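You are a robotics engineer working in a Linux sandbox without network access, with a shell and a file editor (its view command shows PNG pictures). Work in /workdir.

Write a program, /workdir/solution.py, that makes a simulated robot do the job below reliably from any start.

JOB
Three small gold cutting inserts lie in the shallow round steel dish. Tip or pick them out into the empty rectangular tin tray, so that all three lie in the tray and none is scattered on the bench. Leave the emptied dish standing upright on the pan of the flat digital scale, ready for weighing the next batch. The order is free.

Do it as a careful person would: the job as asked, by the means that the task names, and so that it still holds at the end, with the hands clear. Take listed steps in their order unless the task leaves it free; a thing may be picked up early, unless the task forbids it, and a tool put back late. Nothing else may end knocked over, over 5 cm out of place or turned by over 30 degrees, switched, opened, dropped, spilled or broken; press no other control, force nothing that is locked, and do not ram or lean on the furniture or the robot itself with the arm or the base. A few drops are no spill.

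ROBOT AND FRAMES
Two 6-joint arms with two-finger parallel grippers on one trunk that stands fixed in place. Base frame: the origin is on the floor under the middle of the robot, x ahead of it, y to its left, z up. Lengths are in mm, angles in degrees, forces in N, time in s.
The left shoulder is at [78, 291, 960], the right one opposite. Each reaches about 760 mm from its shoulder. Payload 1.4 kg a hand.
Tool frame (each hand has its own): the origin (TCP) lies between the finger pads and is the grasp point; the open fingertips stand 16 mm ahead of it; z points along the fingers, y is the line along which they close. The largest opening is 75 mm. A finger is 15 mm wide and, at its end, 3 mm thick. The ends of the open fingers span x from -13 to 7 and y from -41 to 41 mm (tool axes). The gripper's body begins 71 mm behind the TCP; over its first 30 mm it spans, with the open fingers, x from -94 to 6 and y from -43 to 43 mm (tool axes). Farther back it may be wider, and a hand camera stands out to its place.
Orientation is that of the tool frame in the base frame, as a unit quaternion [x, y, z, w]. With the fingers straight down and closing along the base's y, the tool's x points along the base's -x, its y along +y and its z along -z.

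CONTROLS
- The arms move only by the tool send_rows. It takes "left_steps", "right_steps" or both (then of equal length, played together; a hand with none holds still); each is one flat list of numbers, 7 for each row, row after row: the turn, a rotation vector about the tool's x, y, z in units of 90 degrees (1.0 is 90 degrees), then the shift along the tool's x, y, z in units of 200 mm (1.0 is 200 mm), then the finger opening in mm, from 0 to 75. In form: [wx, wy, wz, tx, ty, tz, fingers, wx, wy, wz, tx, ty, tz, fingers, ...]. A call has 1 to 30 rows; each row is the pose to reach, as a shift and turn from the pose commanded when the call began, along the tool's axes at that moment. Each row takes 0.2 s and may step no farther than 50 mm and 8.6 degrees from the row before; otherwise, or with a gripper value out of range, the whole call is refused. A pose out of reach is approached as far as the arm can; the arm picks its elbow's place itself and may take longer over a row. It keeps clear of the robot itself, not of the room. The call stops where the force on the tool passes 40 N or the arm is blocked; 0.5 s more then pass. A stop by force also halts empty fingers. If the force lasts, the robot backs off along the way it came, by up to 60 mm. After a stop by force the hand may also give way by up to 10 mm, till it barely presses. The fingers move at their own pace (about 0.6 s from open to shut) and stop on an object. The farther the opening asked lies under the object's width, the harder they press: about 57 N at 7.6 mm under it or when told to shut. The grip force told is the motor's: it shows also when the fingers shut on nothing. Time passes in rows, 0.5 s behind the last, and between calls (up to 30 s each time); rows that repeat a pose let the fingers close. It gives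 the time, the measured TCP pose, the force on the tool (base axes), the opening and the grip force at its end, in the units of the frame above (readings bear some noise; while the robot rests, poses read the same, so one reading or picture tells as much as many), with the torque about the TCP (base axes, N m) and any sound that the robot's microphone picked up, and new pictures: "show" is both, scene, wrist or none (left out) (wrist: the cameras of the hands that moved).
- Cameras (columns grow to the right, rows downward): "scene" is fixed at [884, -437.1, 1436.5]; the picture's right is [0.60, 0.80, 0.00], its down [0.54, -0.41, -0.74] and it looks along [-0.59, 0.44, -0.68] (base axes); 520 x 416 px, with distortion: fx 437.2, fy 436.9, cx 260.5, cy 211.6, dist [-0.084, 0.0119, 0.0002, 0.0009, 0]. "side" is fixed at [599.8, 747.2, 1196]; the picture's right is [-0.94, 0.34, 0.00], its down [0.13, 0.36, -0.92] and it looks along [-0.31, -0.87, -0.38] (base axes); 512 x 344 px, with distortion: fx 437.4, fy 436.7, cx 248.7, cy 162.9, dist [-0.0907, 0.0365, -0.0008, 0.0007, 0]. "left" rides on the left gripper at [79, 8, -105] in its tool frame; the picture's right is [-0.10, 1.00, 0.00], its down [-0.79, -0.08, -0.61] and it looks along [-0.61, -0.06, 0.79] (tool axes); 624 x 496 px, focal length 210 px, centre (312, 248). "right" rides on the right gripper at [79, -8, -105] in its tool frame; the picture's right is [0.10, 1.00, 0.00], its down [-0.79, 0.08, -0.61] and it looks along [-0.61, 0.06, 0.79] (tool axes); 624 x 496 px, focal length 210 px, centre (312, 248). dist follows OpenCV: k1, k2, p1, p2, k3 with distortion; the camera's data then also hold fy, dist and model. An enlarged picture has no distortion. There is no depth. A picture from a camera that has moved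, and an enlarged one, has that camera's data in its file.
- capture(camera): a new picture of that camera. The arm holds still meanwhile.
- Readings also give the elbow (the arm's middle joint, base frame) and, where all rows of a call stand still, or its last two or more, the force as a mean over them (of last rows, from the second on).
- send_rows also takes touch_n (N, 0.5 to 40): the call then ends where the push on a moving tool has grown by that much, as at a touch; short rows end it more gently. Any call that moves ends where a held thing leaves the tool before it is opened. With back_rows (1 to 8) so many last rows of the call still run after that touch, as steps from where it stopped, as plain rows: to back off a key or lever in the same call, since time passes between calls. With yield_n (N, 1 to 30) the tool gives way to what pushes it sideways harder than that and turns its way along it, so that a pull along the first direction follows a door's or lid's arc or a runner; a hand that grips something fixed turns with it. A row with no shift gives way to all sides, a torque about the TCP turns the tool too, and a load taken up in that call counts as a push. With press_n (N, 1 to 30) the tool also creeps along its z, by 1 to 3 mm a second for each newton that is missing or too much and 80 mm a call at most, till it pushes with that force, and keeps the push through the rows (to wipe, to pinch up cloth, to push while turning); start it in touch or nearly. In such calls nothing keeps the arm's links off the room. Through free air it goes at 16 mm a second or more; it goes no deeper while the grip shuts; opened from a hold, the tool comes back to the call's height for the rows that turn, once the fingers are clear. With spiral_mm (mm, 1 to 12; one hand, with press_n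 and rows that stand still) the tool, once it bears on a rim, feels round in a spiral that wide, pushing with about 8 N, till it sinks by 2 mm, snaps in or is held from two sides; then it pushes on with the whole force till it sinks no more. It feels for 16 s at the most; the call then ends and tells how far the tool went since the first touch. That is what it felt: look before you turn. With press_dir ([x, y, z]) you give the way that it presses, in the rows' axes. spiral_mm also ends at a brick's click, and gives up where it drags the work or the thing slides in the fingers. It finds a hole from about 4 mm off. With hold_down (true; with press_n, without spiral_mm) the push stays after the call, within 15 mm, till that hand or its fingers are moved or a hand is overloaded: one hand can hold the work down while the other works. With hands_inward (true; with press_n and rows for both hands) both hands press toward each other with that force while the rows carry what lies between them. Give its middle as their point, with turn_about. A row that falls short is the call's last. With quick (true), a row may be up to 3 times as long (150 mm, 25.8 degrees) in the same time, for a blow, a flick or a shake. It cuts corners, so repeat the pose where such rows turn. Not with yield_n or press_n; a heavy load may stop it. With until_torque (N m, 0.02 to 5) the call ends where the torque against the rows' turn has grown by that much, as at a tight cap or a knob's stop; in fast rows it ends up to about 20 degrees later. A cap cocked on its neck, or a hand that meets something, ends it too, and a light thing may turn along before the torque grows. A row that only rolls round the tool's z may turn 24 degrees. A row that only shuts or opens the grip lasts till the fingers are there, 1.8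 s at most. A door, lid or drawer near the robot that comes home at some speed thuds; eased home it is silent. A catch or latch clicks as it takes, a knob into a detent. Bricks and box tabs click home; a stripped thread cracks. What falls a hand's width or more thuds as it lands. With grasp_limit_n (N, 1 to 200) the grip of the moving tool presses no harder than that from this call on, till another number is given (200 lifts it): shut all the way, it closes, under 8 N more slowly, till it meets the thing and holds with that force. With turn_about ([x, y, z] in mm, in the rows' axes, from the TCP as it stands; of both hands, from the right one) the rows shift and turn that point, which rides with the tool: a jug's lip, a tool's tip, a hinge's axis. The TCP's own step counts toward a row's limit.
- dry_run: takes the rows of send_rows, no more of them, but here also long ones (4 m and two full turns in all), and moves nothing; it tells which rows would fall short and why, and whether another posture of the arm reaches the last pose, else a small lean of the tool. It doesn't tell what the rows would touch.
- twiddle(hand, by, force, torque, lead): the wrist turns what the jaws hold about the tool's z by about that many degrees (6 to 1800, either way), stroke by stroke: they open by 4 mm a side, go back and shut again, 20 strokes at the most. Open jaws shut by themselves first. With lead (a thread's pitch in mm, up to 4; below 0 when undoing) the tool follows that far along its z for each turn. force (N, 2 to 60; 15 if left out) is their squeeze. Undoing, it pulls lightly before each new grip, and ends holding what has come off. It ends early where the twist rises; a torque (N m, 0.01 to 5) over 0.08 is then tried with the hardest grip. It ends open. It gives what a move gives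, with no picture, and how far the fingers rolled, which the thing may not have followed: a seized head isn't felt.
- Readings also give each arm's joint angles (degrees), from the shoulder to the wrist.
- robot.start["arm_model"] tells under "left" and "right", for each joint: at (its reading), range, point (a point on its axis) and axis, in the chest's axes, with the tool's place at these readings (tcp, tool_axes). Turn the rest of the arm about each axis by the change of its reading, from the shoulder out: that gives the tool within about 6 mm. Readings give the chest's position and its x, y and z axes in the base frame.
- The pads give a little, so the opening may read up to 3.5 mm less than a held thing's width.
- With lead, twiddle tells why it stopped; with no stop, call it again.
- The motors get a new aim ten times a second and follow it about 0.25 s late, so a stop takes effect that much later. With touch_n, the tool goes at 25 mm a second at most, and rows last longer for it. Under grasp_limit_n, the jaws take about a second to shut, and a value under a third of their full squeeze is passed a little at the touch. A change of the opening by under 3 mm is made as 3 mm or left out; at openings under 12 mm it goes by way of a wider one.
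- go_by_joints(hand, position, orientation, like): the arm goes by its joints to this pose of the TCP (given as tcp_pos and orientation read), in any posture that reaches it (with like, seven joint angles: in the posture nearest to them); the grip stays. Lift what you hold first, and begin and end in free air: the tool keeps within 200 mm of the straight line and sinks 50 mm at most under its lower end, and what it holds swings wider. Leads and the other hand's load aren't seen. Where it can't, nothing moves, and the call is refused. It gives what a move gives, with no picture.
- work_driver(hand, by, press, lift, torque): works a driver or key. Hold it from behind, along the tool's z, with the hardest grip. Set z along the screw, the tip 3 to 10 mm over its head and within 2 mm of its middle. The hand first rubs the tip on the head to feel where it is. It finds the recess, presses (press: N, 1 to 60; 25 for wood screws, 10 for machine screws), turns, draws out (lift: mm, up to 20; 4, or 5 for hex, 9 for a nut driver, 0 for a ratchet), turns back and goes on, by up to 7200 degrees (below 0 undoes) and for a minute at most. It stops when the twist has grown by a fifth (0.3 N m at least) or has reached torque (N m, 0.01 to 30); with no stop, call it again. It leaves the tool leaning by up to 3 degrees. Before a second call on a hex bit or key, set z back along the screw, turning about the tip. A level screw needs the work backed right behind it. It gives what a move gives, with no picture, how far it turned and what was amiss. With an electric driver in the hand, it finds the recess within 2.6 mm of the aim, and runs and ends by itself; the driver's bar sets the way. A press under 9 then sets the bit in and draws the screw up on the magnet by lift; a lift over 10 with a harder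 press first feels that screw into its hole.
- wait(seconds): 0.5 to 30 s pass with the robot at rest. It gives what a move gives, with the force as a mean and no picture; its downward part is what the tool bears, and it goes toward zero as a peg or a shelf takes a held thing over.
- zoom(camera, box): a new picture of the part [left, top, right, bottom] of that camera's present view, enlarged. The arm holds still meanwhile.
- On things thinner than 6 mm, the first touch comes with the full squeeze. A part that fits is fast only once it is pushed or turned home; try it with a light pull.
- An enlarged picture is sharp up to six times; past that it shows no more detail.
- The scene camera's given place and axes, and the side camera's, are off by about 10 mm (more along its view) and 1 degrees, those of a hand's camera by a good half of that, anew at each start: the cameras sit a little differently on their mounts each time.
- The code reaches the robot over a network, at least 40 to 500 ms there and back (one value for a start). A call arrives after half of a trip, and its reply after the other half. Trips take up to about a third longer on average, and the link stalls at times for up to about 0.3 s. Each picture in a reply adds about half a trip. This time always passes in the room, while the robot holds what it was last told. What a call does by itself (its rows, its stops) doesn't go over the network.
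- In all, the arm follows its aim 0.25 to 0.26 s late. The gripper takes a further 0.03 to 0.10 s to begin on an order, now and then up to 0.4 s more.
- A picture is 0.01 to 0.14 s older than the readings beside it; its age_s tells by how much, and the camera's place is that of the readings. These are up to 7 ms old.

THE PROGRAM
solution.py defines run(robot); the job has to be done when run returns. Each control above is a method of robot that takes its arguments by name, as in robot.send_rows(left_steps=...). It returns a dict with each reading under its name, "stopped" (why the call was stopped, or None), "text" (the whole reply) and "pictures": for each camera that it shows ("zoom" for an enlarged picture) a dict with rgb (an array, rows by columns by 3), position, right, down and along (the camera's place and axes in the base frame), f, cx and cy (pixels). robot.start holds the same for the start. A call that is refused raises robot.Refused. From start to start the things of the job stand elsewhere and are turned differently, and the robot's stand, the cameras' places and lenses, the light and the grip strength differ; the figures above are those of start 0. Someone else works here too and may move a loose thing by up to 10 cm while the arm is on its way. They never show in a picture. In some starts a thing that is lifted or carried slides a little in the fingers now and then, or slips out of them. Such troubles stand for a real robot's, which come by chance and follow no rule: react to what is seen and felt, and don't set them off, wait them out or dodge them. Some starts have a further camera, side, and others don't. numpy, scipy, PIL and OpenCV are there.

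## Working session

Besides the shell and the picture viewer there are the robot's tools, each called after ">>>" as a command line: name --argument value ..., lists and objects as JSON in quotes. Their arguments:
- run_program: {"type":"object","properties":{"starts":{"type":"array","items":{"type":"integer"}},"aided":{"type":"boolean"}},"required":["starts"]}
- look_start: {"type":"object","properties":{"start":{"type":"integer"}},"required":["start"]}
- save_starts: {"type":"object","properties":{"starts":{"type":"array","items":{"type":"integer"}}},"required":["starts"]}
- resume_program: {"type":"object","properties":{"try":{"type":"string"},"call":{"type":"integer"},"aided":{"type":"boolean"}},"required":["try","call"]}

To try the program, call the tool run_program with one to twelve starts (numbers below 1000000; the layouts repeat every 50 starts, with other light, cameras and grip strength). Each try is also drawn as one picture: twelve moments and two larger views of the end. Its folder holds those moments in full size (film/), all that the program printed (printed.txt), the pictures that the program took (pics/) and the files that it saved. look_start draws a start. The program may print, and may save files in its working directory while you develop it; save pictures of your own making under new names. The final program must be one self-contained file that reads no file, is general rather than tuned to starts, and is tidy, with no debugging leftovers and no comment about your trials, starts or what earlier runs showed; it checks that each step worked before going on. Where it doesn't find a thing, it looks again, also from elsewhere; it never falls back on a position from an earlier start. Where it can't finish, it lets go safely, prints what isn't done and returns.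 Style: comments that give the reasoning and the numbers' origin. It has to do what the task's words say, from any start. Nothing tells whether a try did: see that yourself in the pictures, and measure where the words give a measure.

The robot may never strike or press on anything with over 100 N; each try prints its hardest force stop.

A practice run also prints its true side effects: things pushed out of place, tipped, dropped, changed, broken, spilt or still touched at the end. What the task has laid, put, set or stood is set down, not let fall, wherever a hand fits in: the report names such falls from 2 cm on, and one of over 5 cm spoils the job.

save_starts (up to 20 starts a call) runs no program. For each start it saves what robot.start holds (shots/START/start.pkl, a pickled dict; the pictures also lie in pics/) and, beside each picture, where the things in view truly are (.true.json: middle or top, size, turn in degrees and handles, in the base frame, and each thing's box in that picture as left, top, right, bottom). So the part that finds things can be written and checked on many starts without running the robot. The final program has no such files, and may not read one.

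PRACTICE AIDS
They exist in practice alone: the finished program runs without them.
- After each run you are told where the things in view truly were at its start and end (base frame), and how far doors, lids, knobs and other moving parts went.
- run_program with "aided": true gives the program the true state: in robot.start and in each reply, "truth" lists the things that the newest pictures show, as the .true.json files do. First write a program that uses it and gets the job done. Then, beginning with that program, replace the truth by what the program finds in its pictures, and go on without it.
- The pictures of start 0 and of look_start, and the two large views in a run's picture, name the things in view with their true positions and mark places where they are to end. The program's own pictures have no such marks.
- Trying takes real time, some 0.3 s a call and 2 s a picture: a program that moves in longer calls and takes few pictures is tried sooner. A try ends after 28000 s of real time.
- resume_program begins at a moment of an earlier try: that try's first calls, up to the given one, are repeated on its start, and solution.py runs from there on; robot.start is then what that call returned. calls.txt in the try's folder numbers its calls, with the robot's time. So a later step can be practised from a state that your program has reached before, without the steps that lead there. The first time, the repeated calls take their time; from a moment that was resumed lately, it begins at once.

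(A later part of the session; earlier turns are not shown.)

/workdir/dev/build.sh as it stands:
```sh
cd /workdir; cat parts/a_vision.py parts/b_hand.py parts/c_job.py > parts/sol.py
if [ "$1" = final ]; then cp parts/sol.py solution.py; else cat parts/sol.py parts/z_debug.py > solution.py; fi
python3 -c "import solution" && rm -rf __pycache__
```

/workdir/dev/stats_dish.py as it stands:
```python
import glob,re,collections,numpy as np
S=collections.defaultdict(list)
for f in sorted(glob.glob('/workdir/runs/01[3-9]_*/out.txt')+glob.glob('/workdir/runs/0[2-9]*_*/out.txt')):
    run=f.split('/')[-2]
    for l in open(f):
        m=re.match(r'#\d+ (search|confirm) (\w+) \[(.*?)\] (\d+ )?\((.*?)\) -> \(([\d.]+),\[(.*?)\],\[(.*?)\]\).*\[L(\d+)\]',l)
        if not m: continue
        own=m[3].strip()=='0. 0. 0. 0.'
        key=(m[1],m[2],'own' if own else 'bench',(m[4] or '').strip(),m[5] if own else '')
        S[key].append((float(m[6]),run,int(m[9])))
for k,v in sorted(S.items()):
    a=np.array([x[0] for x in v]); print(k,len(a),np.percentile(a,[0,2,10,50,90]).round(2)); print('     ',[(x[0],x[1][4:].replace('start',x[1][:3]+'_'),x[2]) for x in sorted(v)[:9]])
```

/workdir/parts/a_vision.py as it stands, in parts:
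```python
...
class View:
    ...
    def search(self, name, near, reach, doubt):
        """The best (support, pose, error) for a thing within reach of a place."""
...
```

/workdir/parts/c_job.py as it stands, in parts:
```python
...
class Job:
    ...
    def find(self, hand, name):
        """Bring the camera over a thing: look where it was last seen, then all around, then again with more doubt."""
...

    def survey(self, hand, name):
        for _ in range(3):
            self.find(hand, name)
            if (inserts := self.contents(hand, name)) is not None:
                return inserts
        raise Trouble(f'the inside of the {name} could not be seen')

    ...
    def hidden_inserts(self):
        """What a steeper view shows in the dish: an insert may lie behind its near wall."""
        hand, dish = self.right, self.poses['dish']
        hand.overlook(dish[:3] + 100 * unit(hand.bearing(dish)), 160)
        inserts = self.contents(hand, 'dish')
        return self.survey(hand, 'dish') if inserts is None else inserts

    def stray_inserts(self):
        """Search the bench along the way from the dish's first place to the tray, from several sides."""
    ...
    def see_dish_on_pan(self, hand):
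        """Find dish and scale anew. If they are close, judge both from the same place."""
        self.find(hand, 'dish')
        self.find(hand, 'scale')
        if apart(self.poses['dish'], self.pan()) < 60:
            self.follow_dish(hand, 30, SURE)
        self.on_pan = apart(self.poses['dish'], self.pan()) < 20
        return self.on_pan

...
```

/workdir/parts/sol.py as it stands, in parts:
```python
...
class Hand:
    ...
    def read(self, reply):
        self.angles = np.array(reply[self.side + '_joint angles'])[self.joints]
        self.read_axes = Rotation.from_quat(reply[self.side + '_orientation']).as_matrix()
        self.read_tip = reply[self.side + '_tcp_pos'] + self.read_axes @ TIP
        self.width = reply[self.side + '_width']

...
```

```bash
cd /workdir && for r in 573 803; do echo == $r; awk '/> see_dish_on_pan l/{f=1} f' runs/019_start$r/out.txt | grep -v -E 'camera_place| 250 \(4,4,6\)' | cut -c1-190 | awk '/> carry_to_pan/{c++} {print}' | head -$([ $r = 573 ] && echo 95 || echo 48); done
```

```text
== 573
> see_dish_on_pan l
> find l dish
#114 move [ 418.8   16.  1000. ] R 60 -> True tip [419.4  16.8 999.3] press -2.6 w 60.0 rise 0.0 lean 22 elb 55 
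#116 find l dish -> [525.3 -80.7 780.    2. ]  
> find l scale
#117 move [ 322.2  232.8 1000. ] R 60 -> True tip [ 322.5  232.  1000.7] press 0.8 w 60.0 rise -0.1 lean 20 elb 108 
#118 search scale [450. 200. 780.   0.] 250 (1.50,1.50,5) -> (0.87,[500.1 117.  780.  356.7],[-1.  -0.4  2.4])  [L43]
#119 move [ 378.2  167.7 1000. ] R 60 -> True tip [377.7 168.1 999.2] press -0.3 w 60.0 rise 2.3 lean 20 elb 92 
#120 search scale [500.1 117.  780.  356.7] 250 (1.50,1.50,5) -> (0.87,[503.  117.  780.  356.5],[-0.1 -0.1  0.7])  [L44]
#120 find l scale -> [503.  117.  780.  356.5]  
#120 see_dish_on_pan l -> False  
> take_dish l
#121 move [561.7 -23.2 850. ] R 36 -> True tip [562.  -22.6 851.2] press 1.4 w 36.0 rise 3.0 lean 39 elb 66 
#122 search dish [0. 0. 0. 0.] 130 (4,4,10) -> (0.81,[0.4 8.6 0.  4.4],[ 0.6  1.2 -9.2])  [L45]
#122 see_dish -> True foot [527.1 -72.8 788.9] up [-1.2  0.6] 
#123 shift [  0.5   7.8 -17.1] -> True tip [564.2 -17.3 836.1] press 4.3 w 36.0 rise 3.0 lean 38 elb 66 
#124 search dish [0. 0. 0. 0.] 30 (1.50,1.50,5) -> (0.80,[ 1.3  2.1 -0.   3. ],[-0.3  0.1  0.8])  [L46]
#124 see_dish -> True foot [528.5 -70.4 787.8] up [-1.3  0.3] 
#125 shift [  0.    4.5 -22.8] -> True tip [565.2 -11.4 812.6] press 3.1 w 36.0 rise 3.0 lean 37 elb 66 
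#126 search dish [0. 0. 0. 0.] 30 (1.50,1.50,5) -> (0.81,[ 0.1  1.4 -0.   2.8],[0.1 0.2 0.5])  [L47]
#126 see_dish -> True foot [528.8 -69.  787.2] up [-1.6  0.4] 
#127 grip 0 -> None tip [567.7 -19.7 819.2] press 5.8 w 4.8 rise 3.0 lean 39 elb 66 
#127 take_dish l -> True  
> carry_to_pan l
#128 shift [ 0.  0. 35.] R 10 False -> True tip [556.5  -8.  829.4] press -12.7 w 4.3 rise 3.0 lean 34 elb 63 
#129 search dish [0. 0. 0. 0.] 30 (6,6,10) -> (0.79,[-1.6 -0.4  0.   2. ],[-4.1  4.8 -5.1])  [L48]
#129 see_dish -> True foot [517.2 -53.8 794.8] up [-3.6 -7.1] 
> steer_dish l [528.8 -69.  816. ] 25
#130 shift [ 13.5 -11.4  12.7] R 10 False -> True tip [568.3 -11.2 837.8] press -10.6 w 4.3 rise 3.0 lean 36 elb 54 
#131 search dish [0. 0. 0. 0.] 30 (6,6,10) -> (0.80,[-0.1  0.1  0.   2.2],[-0.4  0.2 -0.3])  [L49]
#131 see_dish -> True foot [527.7 -59.7 809.1] up [-0.4 -3.1] 
#132 shift [ 1.3 -7.8  3.9] R 10 False -> True tip [570.5 -18.7 838.7] press -16.4 w 4.0 rise 3.0 lean 38 elb 54 
#133 search dish [0. 0. 0. 0.] 30 (6,6,10) -> (0.80,[-0.5 -0.5 -0.   1.6],[0.3 0.8 1. ])  [L50]
#133 see_dish -> True foot [529.4 -69.4 812.2] up [-0.4  0.6] 
#133 steer_dish l [528.8 -69.  816. ] 25 -> True  
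> steer_dish l [479.2 132.6 816. ] 25 R
!!TEXT stopped in row 15 (left hand): the held thing left the tool; the commanded pose is now the measured one ['t: 228.6', "left joints allow a turn about the tool's z of: [120.0, -110.0]",
#134 shift [-66.  211.4   4. ] R 10 False -> False tip [531.4 108.2 859.9] press 0.0 w 0.0 rise 3.0 lean 41 elb 95 
#134 steer_dish l [479.2 132.6 816. ] 25 R -> False  
#134 carry_to_pan l -> False  
#135 grip 36 -> None tip [531.3 108.5 859.9] press -0.1 w 36.0 rise 3.0 lean 41 elb 95 
#136 shift [ 0.   0.  54.9] -> True tip [531.  109.4 914.7] press -0.8 w 36.0 rise 3.0 lean 44 elb 95 
> see_dish_on_pan l
> find l dish
#137 move [ 385.9  115.2 1000. ] R 60 -> True tip [385.8 115.3 999.6] press 2.4 w 60.0 rise 3.0 lean 20 elb 85 
#138 see_dish -> True foot [519.9   3.3 793.3] up [-14.4  -0.2] 
#138 find l dish -> [519.9   3.3 793.3   0. ]  
> find l scale
#139 move [ 381.   167.5 1000. ] R 60 -> True tip [381.3 168.3 998.8] press 1.5 w 60.0 rise 3.0 lean 20 elb 92 
#140 search scale [503.  117.  780.  356.5] 250 (1.50,1.50,5) -> (0.89,[503.8 120.7 780.  357.2],[ 0.3 -0.1 -1.2])  [L57]
#140 find l scale -> [503.8 120.7 780.  357.2]  
#140 see_dish_on_pan l -> False  
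> take_dish l
#141 move [530.9  64.2 868.8] R 36 -> True tip [531.3  64.4 869.8] press 1.5 w 36.0 rise 1.8 lean 33 elb 83 
#142 search dish [0. 0. 0. 0.] 130 (4,4,10) -> (0.39,[ 0.4 10.1  0.   2.7],[ 2.9 -0.8 -2.9])  [L58]
#142 see_dish -> False foot [519.9   3.3 793.3] up [-14.4  -0.2] 
#142 take_dish l -> False  
> see_dish_on_pan l
> find l dish
#143 move [ 409.    74.9 1000. ] R 60 -> True tip [ 408.5   74.2 1000.4] press -2.4 w 60.0 rise 1.8 lean 20 elb 71 
#144 see_dish -> True foot [509.2  18.3 796.9] up [ -1.5 -16.5] 
#144 find l dish -> [509.2  18.3 796.9   0. ]  
> find l scale
#145 move [ 381.4  170.2 1000. ] R 60 -> True tip [ 382.8  170.3 1000.7] press 0.5 w 60.0 rise 1.8 lean 20 elb 92 
#146 search scale [503.8 120.7 780.  357.2] 250 (1.50,1.50,5) -> (0.89,[503.6 121.  780.  356.9],[ 0.   0.  -0.4])  [L65]
#146 find l scale -> [503.6 121.  780.  356.9]  
#146 see_dish_on_pan l -> False  
> take_dish l
#147 move [536.   57.  882.4] R 36 -> True tip [538.   54.5 883.4] press -3.0 w 36.0 rise 1.4 lean 27 elb 63 
#148 search dish [0. 0. 0. 0.] 130 (4,4,10) -> (0.84,[-0.5  8.7  0.   3.9],[-1.4 -0.2 -0.5])  [L66]
#148 see_dish -> True foot [508.3  28.5 799.3] up [ -1.2 -17.8] 
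#149 shift [ -2.   18.3 -21.6] -> True tip [535.   72.  865.6] press 4.5 w 36.0 rise 1.4 lean 24 elb 64 
#150 search dish [0. 0. 0. 0.] 30 (1.50,1.50,5) -> (0.83,[-0.2  3.  -0.   5.4],[-0.4 -0.4  0.2])  [L67]
#150 see_dish -> True foot [507.7  31.8 799.9] up [ -0.8 -18.3] 
#151 shift [  1.   10.1 -22. ] -> True tip [537.7  83.2 841.7] press 3.2 w 36.0 rise 1.4 lean 22 elb 64 
#152 search dish [0. 0. 0. 0.] 30 (1.50,1.50,5) -> (0.81,[ 0.1  0.6  0.  -5.6],[ 0.   0.2 -0.2])  [L68]
#152 see_dish -> True foot [507.9  32.3 800.2] up [ -1.  -18.2] 
#153 grip 0 -> None tip [543.   73.8 846.7] press 1.7 w 3.8 rise 1.4 lean 23 elb 63 
#153 take_dish l -> True  
> carry_to_pan l
#154 shift [ 0.  0. 35.] R 10 False -> True tip [526.1  88.5 859.3] press -4.6 w 3.8 rise 1.4 lean 19 elb 59 
#155 search dish [0. 0. 0. 0.] 30 (6,6,10) -> (0.80,[1.6 0.7 0.  4.1],[-3.3  4.4 -6.9])  [L69]
#155 see_dish -> True foot [491.5  51.7 814.4] up [ -1.9 -24.8] 
> steer_dish l [507.9  32.3 816. ] 25
#156 shift [ 17.6  -3.9 -20. ] R 10 False -> True tip [548.3  88.5 840.1] press -11.4 w 3.8 rise 1.4 lean 31 elb 72 
#157 search dish [0. 0. 0. 0.] 30 (6,6,10) -> (0.80,[ 0.2 -0.4 -0.   2.5],[0.  0.  0.6])  [L70]
#157 see_dish -> True foot [514.4  35.6 814.1] up [-0.8 -1.7] 
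#157 steer_dish l [507.9  32.3 816. ] 25 -> True  
> steer_dish l [479.7 136.4 816. ] 25 R
#158 shift [-43.7 106.4  -0.2] R 10 False -> True tip [503.5 194.6 840.2] press -11.6 w 3.8 rise 1.4 lean 32 elb 99 
#159 search dish [0. 0. 0. 0.] 30 (6,6,10) -> (0.82,[ 0.1 -0.1 -0.  -0. ],[-0.   0.2  0.1])  [L71]
#159 see_dish -> True foot [478.7 135.9 816.2] up [-0.1  0.1] 
#159 steer_dish l [479.7 136.4 816. ] 25 R -> True  
#160 confirm scale [503.6 121.  780.  356.9] (1.50,1.50,5) -> (0.72,[500.5 129.7 780.  356.4],[-0.4  0.1 -0.1])  [L72]
> steer_dish l [518.4 128.5 811. ] 8
== 803
> see_dish_on_pan l
> find l dish
#103 move [ 327.    63.9 1000. ] R 60 -> True tip [328.1  63.1 999.3] press -2.6 w 59.9 rise 0.0 lean 20 elb 87 
#105 find l dish -> [429.6 -38.  780.    1.8]  
> find l scale
#106 move [ 322.1  232.8 1000. ] R 60 -> True tip [ 322.1  231.6 1000.5] press -0.7 w 59.9 rise -1.4 lean 20 elb 110 
#107 search scale [450. 200. 780.   0.] 250 (1.50,1.50,5) -> (0.83,[403.2 178.4 780.   -1.5],[-0.3  0.3 -1.7])  [L41]
#107 find l scale -> [403.2 178.4 780.   -1.5]  
#107 see_dish_on_pan l -> False  
> take_dish l
#108 move [469.   17.4 850. ] R 36 -> True tip [468.8  17.3 852.4] press 1.5 w 36.0 rise -3.1 lean 22 elb 79 
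#109 search dish [0. 0. 0. 0.] 130 (4,4,10) -> (0.83,[-1.8  7.5  0.   6. ],[ 0.2  0.8 -5.8])  [L42]
#109 see_dish -> True foot [428.8 -30.6 785.3] up [-0.8  0.2] 
#110 shift [ -1.3   7.6 -21.7] -> True tip [468.8  24.9 832.4] press 4.5 w 36.0 rise -3.1 lean 21 elb 79 
#111 search dish [0. 0. 0. 0.] 30 (1.50,1.50,5) -> (0.82,[ 1.2  2.5 -0.  -3.7],[-0.3 -0.1  1.3])  [L43]
#111 see_dish -> True foot [430.  -27.9 783.8] up [-0.7 -0.1] 
#112 shift [  0.3   2.5 -23. ] -> True tip [469.9  27.3 806.3] press 1.1 w 36.0 rise -3.1 lean 19 elb 79 
#113 search dish [0. 0. 0. 0.] 30 (1.50,1.50,5) -> (0.83,[-0.2  0.8  0.   2.5],[-0.2 -0.1 -0.4])  [L44]
#113 see_dish -> True foot [429.7 -27.  784.1] up [-0.6 -0.3] 
#114 grip 0 -> None tip [463.9  24.9 809.3] press 1.7 w 3.6 rise -3.1 lean 20 elb 79 
#114 take_dish l -> True  
> carry_to_pan l
#115 shift [ 0.  0. 35.] R 10 False -> True tip [462.1  35.8 826.8] press -8.3 w 3.4 rise -3.1 lean 17 elb 76 
#116 search dish [0. 0. 0. 0.] 30 (6,6,10) -> (0.83,[-0.  -0.6  0.  -3.4],[-4.3  2.3 -1.2])  [L45]
#116 see_dish -> True foot [429.2 -13.4 795. ] up [-2.6 -7.5] 
> steer_dish l [429.7 -27.  816. ] 25
#117 shift [ 1.7 -9.9 12.7] R 10 False -> True tip [467.2  27.3 838.3] press -10.3 w 3.4 rise -3.1 lean 23 elb 75 
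#118 search dish [0. 0. 0. 0.] 30 (6,6,10) -> (0.83,[-0.   0.2  0.  -1.9],[-0.1  0.2 -0.5])  [L46]
#118 see_dish -> True foot [434.1 -25.1 813.4] up [-1.2 -1.3] 
#118 steer_dish l [429.7 -27.  816. ] 25 -> True  
> steer_dish l [378.5 192.4 816. ] 25 R
!!TEXT stopped in row 10 (left hand): the held thing left the tool; the commanded pose is now the measured one ['t: 174.4', "left joints allow a turn about the tool's z of: [120.0, -120.0]",
#119 shift [-78.2 226.9   0.7] R 10 False -> False tip [444.6  86.8 849.6] press 0.0 w 0.0 rise -3.1 lean 25 elb 95 
#119 steer_dish l [378.5 192.4 816. ] 25 R -> False  
#119 carry_to_pan l -> False  
#120 grip 36 -> None tip [444.5  86.5 849.7] press 0.0 w 36.0 rise -3.1 lean 25 elb 95 
#121 shift [ 0.  0. 55.] -> True tip [445.3  88.2 904.5] press -1.7 w 36.0 rise -3.1 lean 29 elb 95 
> see_dish_on_pan l
> find l dish
#122 move [ 312.5  109.3 1000. ] R 60 -> True tip [ 311.3  110.7 1000.7] press 0.6 w 59.9 rise -3.1 lean 20 elb 101 
#123 see_dish -> True foot [419.8   8.3 783.4] up [-0.1  1.4] 
#123 find l dish -> [419.8   8.3 783.4   0. ]  
> find l scale
#124 move [ 278.7  222.5 1000. ] R 60 -> True tip [ 278.9  220.8 1000. ] press 0.1 w 59.9 rise -3.1 lean 10 elb 106 
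#125 search scale [403.2 178.4 780.   -1.5] 250 (1.50,1.50,5) -> (0.88,[404.7 170.9 780.   -1.9],[-0.5 -0.3  2.5])  [L53]
#125 find l scale -> [404.7 170.9 780.   -1.9]  
#125 see_dish_on_pan l -> False  
> take_dish l
```

```bash
cd /workdir && cat > dev/stats_grip.py <<'EOF'
import glob,re,sys
for f in sorted(sum((glob.glob('/workdir/runs/%s_*/out.txt'%r) for r in sys.argv[1:]),[])):
    run=f.split('/')[-2]; T=open(f).read().splitlines(); foot=None
    for i,l in enumerate(T):
        m=re.match(r'#\d+ see_dish -> True foot \[(.*?)\]',l)
        if m: foot=[float(x) for x in m[1].split()]
        if 'take_dish l -> True' in l:
            g=re.search(r'tip \[(.*?)\] press (\S+) w (\S+) rise (\S+) lean (\d+)',T[i-1])
            prev=[re.search(r'tip \[(.*?)\]',x) for x in T[i-6:i-1] if ' shift ' in x][-1]
            rest=[]
            for x in T[i:]:
                rest.append(x)
                if 'carry_to_pan l ->' in x: break
            ws=[re.search(r' w (\S+)',x)[1] for x in rest if re.match(r'#\d+ shift',x)]
            ups=[re.search(r'up \[(.*?)\]',x)[1] for x in rest if 'see_dish -> True' in x][:1]
            print(run.replace('_start','_').ljust(10),'foot %.0f'%foot[2],'tipz %.0f'%float(prev[1].split()[2]),'->%.0f'%float(g[1].split()[2]),'lean',g[5],'w',g[3],ws[-2:],'droop',ups,'SLIP' if any('left the tool' in x for x in rest) else '')
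EOF
python3 dev/stats_grip.py 013 016 017 018 019
```

```text
013_163    foot 778 tipz 802 ->805 lean 38 w 5.2 ['4.6', '4.6'] droop ['-2.  -4.4'] 
013_214    foot 777 tipz 802 ->805 lean 19 w 3.5 ['3.1', '3.1'] droop ['-2.9 -7.3'] 
013_369    foot 782 tipz 807 ->810 lean 39 w 5.3 ['4.4', '4.4'] droop ['-3.3 -5.2'] 
013_420    foot 778 tipz 803 ->804 lean 41 w 5.0 ['4.6', '4.6'] droop ['-3.1 -6.6'] 
013_522    foot 784 tipz 810 ->818 lean 22 w 2.6 ['2.4', '2.4'] droop ['-3.1 -7.3'] 
013_573    foot 787 tipz 814 ->820 lean 37 w 4.6 ['4.3', '4.3'] droop ['-3.4 -7. '] 
013_624    foot 784 tipz 805 ->810 lean 22 w 4.8 ['4.6', '4.6'] droop ['-1.3 -6.9'] 
013_675    foot 787 tipz 809 ->818 lean 24 w 3.6 ['3.6', '3.6'] droop ['-2.1 -7.4'] 
013_726    foot 788 tipz 812 ->817 lean 29 w 3.6 ['2.5', '2.5'] droop ['-2.1 -6.7'] 
013_778    foot 784 tipz 807 ->811 lean 21 w 3.0 ['2.4', '2.4'] droop ['-2.7 -8.1'] 
016_10019  foot 782 tipz 805 ->807 lean 40 w 5.3 ['4.0', '4.0'] droop ['-1.9 -6.6'] 
016_11025  foot 784 tipz 808 ->813 lean 23 w 6.1 ['3.4', '3.4'] droop ['-1.5 -9. '] 
016_13038  foot 782 tipz 805 ->814 lean 22 w 2.4 ['2.4', '2.4'] droop ['-2.9 -7.9'] 
016_15009  foot 783 tipz 808 ->812 lean 23 w 4.3 ['3.2', '3.2'] droop ['-2.3 -7.5'] 
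016_8013   foot 786 tipz 807 ->813 lean 23 w 5.0 ['3.9', '3.4'] droop ['-1.2 -8.5'] 
016_9015   foot 787 tipz 809 ->816 lean 31 w 3.4 ['2.7', '2.7'] droop ['-0.9  0.7'] 
016_9015   foot 788 tipz 811 ->818 lean 24 w 2.7 ['2.7', '2.7'] droop ['-3.3 -6.6'] 
017_10019  foot 782 tipz 808 ->812 lean 39 w 4.8 ['4.4', '36.5'] droop ['-2.6 -5.4'] 
017_11025  foot 785 tipz 807 ->811 lean 22 w 4.9 ['4.7', '35.8'] droop ['-0.3 -7.8'] 
017_214    foot 782 tipz 804 ->807 lean 21 w 4.5 ['3.1', '36.4'] droop ['-1.4 -7.5'] 
017_420    foot 776 tipz 802 ->803 lean 41 w 5.5 ['4.6', '35.5'] droop ['-3.3 -6.1'] 
017_573    foot 787 tipz 811 ->819 lean 37 w 4.6 ['4.2', '36.1'] droop ['-3.4 -6.9'] 
017_726    foot 784 tipz 811 ->814 lean 30 w 3.4 ['0.0', '36.0'] droop ['-3.1 -6.8'] SLIP
018_10019  foot 782 tipz 806 ->810 lean 40 w 5.3 ['4.6', '4.6'] droop ['-2.7 -5.5'] 
018_10019  foot 781 tipz 807 ->810 lean 41 w 3.1 ['2.4', '2.4'] droop ['-1.4 -3.4'] 
018_1003   foot 785 tipz 809 ->814 lean 21 w 4.6 ['4.6', '4.6'] droop ['-3.8 -6.8'] 
018_11025  foot 786 tipz 808 ->813 lean 23 w 4.8 ['4.4', '4.4'] droop ['-1.3 -8.2'] 
018_11025  foot 787 tipz 810 ->813 lean 24 w 4.8 ['4.4', '4.4'] droop ['-0.8 -6.6'] 
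018_14021  foot 783 tipz 806 ->816 lean 32 w 3.6 ['39.6', '0.0'] droop [' 0.6 -8.2'] 
018_14021  foot 800 tipz 818 ->826 lean 22 w 3.6 ['3.6', '3.6'] droop [' 2.  -7.6'] 
018_17007  foot 785 tipz 806 ->816 lean 23 w 2.5 ['2.5'] droop [] 
018_17007  foot 781 tipz 802 ->807 lean 23 w 2.5 ['39.4', '0.0'] droop ['-1.4 -6.6'] 
018_17007  foot 782 tipz 805 ->811 lean 23 w 2.5 ['2.5'] droop [] 
018_17007  foot 782 tipz 807 ->812 lean 22 w 3.1 ['2.5'] droop [] 
018_17007  foot 785 tipz 813 ->816 lean 18 w 2.5 ['2.5', '2.5'] droop [' -1.7 -10.3'] 
018_18012  foot 776 tipz 800 ->805 lean 35 w 5.0 ['3.4', '3.4'] droop ['-1.5 -7.6'] 
018_18012  foot 802 tipz 821 ->826 lean 25 w 3.6 ['3.6', '3.6'] droop [' 2.3 -5.2'] 
018_214    foot 780 tipz 807 ->810 lean 20 w 4.2 ['3.8', '3.8'] droop ['-2.3 -7.5'] 
018_726    foot 786 tipz 810 ->815 lean 30 w 3.6 ['3.3', '3.3'] droop ['-1.5 -6.8'] 
019_128    foot 783 tipz 810 ->815 lean 22 w 3.0 ['2.4', '2.4'] droop ['-2.1 -9.1'] 
019_17007  foot 782 tipz 806 ->809 lean 22 w 3.7 ['40.3', '0.0'] droop ['-2.9 -7.2'] 
019_17007  foot 782 tipz 808 ->808 lean 27 w 3.1 ['3.1', '3.1'] droop ['-0.3 -3.1'] 
019_214    foot 780 tipz 806 ->811 lean 21 w 4.5 ['4.5', '4.5'] droop ['-2.1 -8. '] 
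019_337    foot 783 tipz 810 ->814 lean 22 w 4.5 ['3.8', '3.8'] droop ['-1.7 -8.7'] 
019_466    foot 785 tipz 807 ->812 lean 20 w 3.8 ['3.5', '3.5'] droop ['-3.4 -7.9'] 
019_573    foot 787 tipz 813 ->819 lean 39 w 4.8 ['4.0', '0.0'] droop ['-3.6 -7.1'] SLIP
019_573    foot 800 tipz 842 ->847 lean 23 w 3.8 ['3.8', '3.8'] droop [' -1.9 -24.8'] 
019_803    foot 784 tipz 806 ->809 lean 20 w 3.6 ['3.4', '0.0'] droop ['-2.6 -7.5'] SLIP
019_803    foot 786 tipz 812 ->817 lean 23 w 2.3 ['2.3', '2.3'] droop ['-1.7 -7.5'] 
019_911    foot 784 tipz 811 ->815 lean 20 w 3.4 ['3.0', '3.0'] droop ['-3.5 -7. '] 
```

```bash
cd /workdir && grep -E '^#(138|144) search' runs/019_start573/out.txt | cut -c1-160; python3 dev/lv.py a 019_start573:53,55,58,63,66,69
```

```text
#138 search dish [0. 0. 0. 0.] 250 (4,4,6) -> (0.65,[  8.5 -64.   -0.    0.1],[-4.6  1.4  1.4])  [L51]
#138 search dish [0. 0. 0. 0.] 250 (4,4,6) -> (0.64,[ 12.6 -69.5  -0.    0.5],[-7.5 -1.   3.5])  [L52]
#138 search dish [0. 0. 0. 0.] 250 (4,4,6) -> (0.61,[  0.1 -81.7  -0.    5.2],[-10.    2.7   2.2])  [L53]
#138 search dish [0. 0. 0. 0.] 250 (4,4,6) -> (0.59,[ -8.6 -64.7  -0.   -0.5],[-2.8  2.1  1. ])  [L54]
#138 search dish [0. 0. 0. 0.] 250 (4,4,6) -> (0.67,[ 20.5 -51.4  -0.   -3.5],[-1.1 -0.4  0.7])  [L55]
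#138 search dish [0. 0. 0. 0.] 250 (4,4,6) -> (0.73,[ 20.8 -43.6   0.    0.1],[ 0.4 -1.8 -1.4])  [L56]
#144 search dish [0. 0. 0. 0.] 250 (4,4,6) -> (0.68,[ -5.  -14.9  -0.   -3.4],[-4.2  0.1  2.5])  [L59]
#144 search dish [0. 0. 0. 0.] 250 (4,4,6) -> (0.73,[-20.9 -19.4  -0.   -1.8],[-8.8  3.3  1.8])  [L60]
#144 search dish [0. 0. 0. 0.] 250 (4,4,6) -> (0.60,[-49.    0.4  -0.   -0.7],[-8.   7.6  0.2])  [L61]
#144 search dish [0. 0. 0. 0.] 250 (4,4,6) -> (0.61,[  8.4 -41.7  -0.    0.7],[-10.7  -3.9   4.5])  [L62]
#144 search dish [0. 0. 0. 0.] 250 (4,4,6) -> (0.68,[ 18.3 -24.2  -0.    3.5],[-6.6 -3.8  2.1])  [L63]
#144 search dish [0. 0. 0. 0.] 250 (4,4,6) -> (0.84,[-13.   10.4   0.    2.3],[-1.8  0.7 -4.1])  [L64]
```

View /workdir/view/a.png

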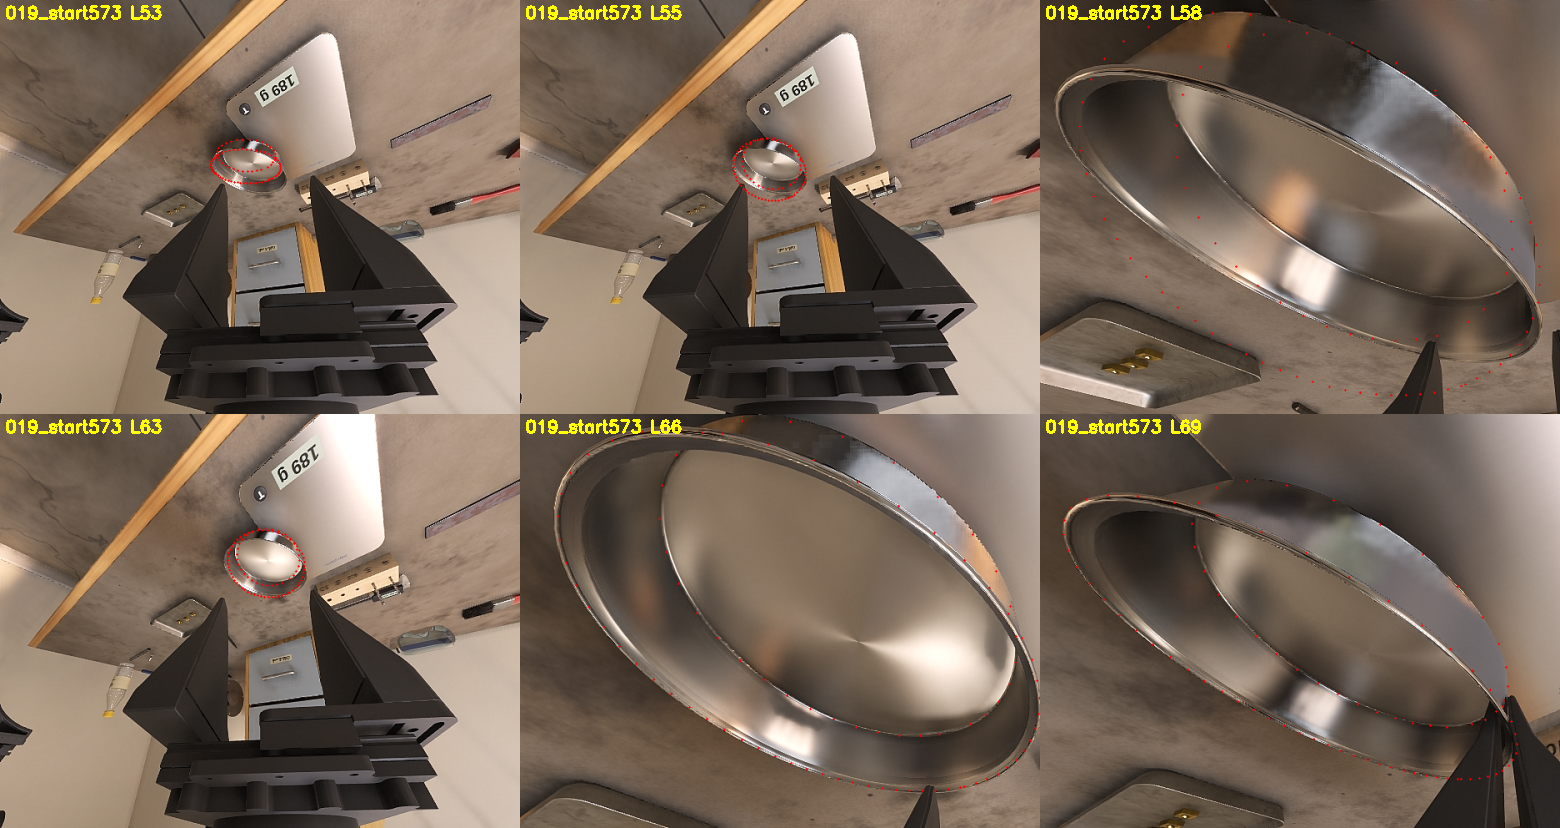

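```bash
cd /workdir && python3 - <<'EOF'
p='parts/c_job.py'; s=open(p).read()
s=s.replace('''        self.find(hand, 'dish')
        self.find(hand, 'scale')
        if apart''','''        self.survey(hand, 'dish')
        self.find(hand, 'scale')
        if apart''')
s=s.replace('''    def survey(self, hand, name):
        for _''','''    def survey(self, hand, name):
        """Find the dish or tray, and settle its pose in an enlarged view. Gives the inserts in it."""
        for _''')
open(p,'w').write(s)
EOF
sh dev/build.sh; cat dev/faults.py >> solution.py; python3 dev/stats_dish.py | grep -A1 -E "own|confirm" | cut -c1-260
```

```text
('confirm', 'scale', 'bench', '', '') 19 [0.08 0.22 0.67 0.79 0.84]
      [(0.08, '018_10019', 49), (0.47, '018_11025', 48), (0.72, '019_573', 72), (0.75, '018_10019', 64), (0.77, '018_17007', 112), (0.77, '019_128', 49), (0.77, '019_17007', 82), (0.78, '018_11025', 63), (0.78, '018_726', 51)]
--
('search', 'dish', 'own', '130', '4,4,10') 72 [0.29 0.51 0.71 0.78 0.83]
      [(0.29, '014_7034', 51), (0.39, '019_573', 58), (0.67, '018_17007', 60), (0.69, '018_17007', 86), (0.7, '018_17007', 42), (0.7, '018_17007', 48), (0.71, '014_7034', 85), (0.71, '018_17007', 106), (0.72, '014_7034', 70)]
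('search', 'dish', 'own', '250', '4,4,6') 438 [0.28 0.33 0.56 0.7  0.78]
      [(0.28, '015_14039', 49), (0.29, '018_17007', 71), (0.3, '019_17007', 52), (0.31, '018_17007', 68), (0.31, '018_17007', 69), (0.32, '018_17007', 66), (0.32, '018_17007', 67), (0.33, '014_5032', 49), (0.33, '018_17007', 70)]
('search', 'dish', 'own', '30', '1.50,1.50,5') 95 [0.52 0.56 0.67 0.77 0.83]
      [(0.52, '018_17007', 133), (0.53, '019_17007', 91), (0.56, '019_466', 58), (0.59, '019_803', 69), (0.6, '018_1003', 56), (0.6, '019_128', 58), (0.61, '019_911', 59), (0.63, '018_214', 63), (0.67, '018_17007', 107)]
('search', 'dish', 'own', '30', '6,6,10') 289 [0.46 0.67 0.71 0.76 0.8 ]
      [(0.46, '018_17007', 88), (0.48, '018_17007', 50), (0.52, '018_17007', 98), (0.63, '018_17007', 62), (0.64, '018_17007', 108), (0.66, '016_9015', 57), (0.67, '016_13038', 44), (0.67, '018_17007', 63), (0.68, '016_10019', 47)]
('search', 'dish', 'own', '60', '4,4,6') 6 [0.21 0.21 0.22 0.24 0.27]
      [(0.21, '019_17007', 56), (0.22, '019_17007', 58), (0.22, '019_17007', 60), (0.25, '019_17007', 61), (0.27, '019_17007', 57), (0.27, '019_17007', 59)]
```

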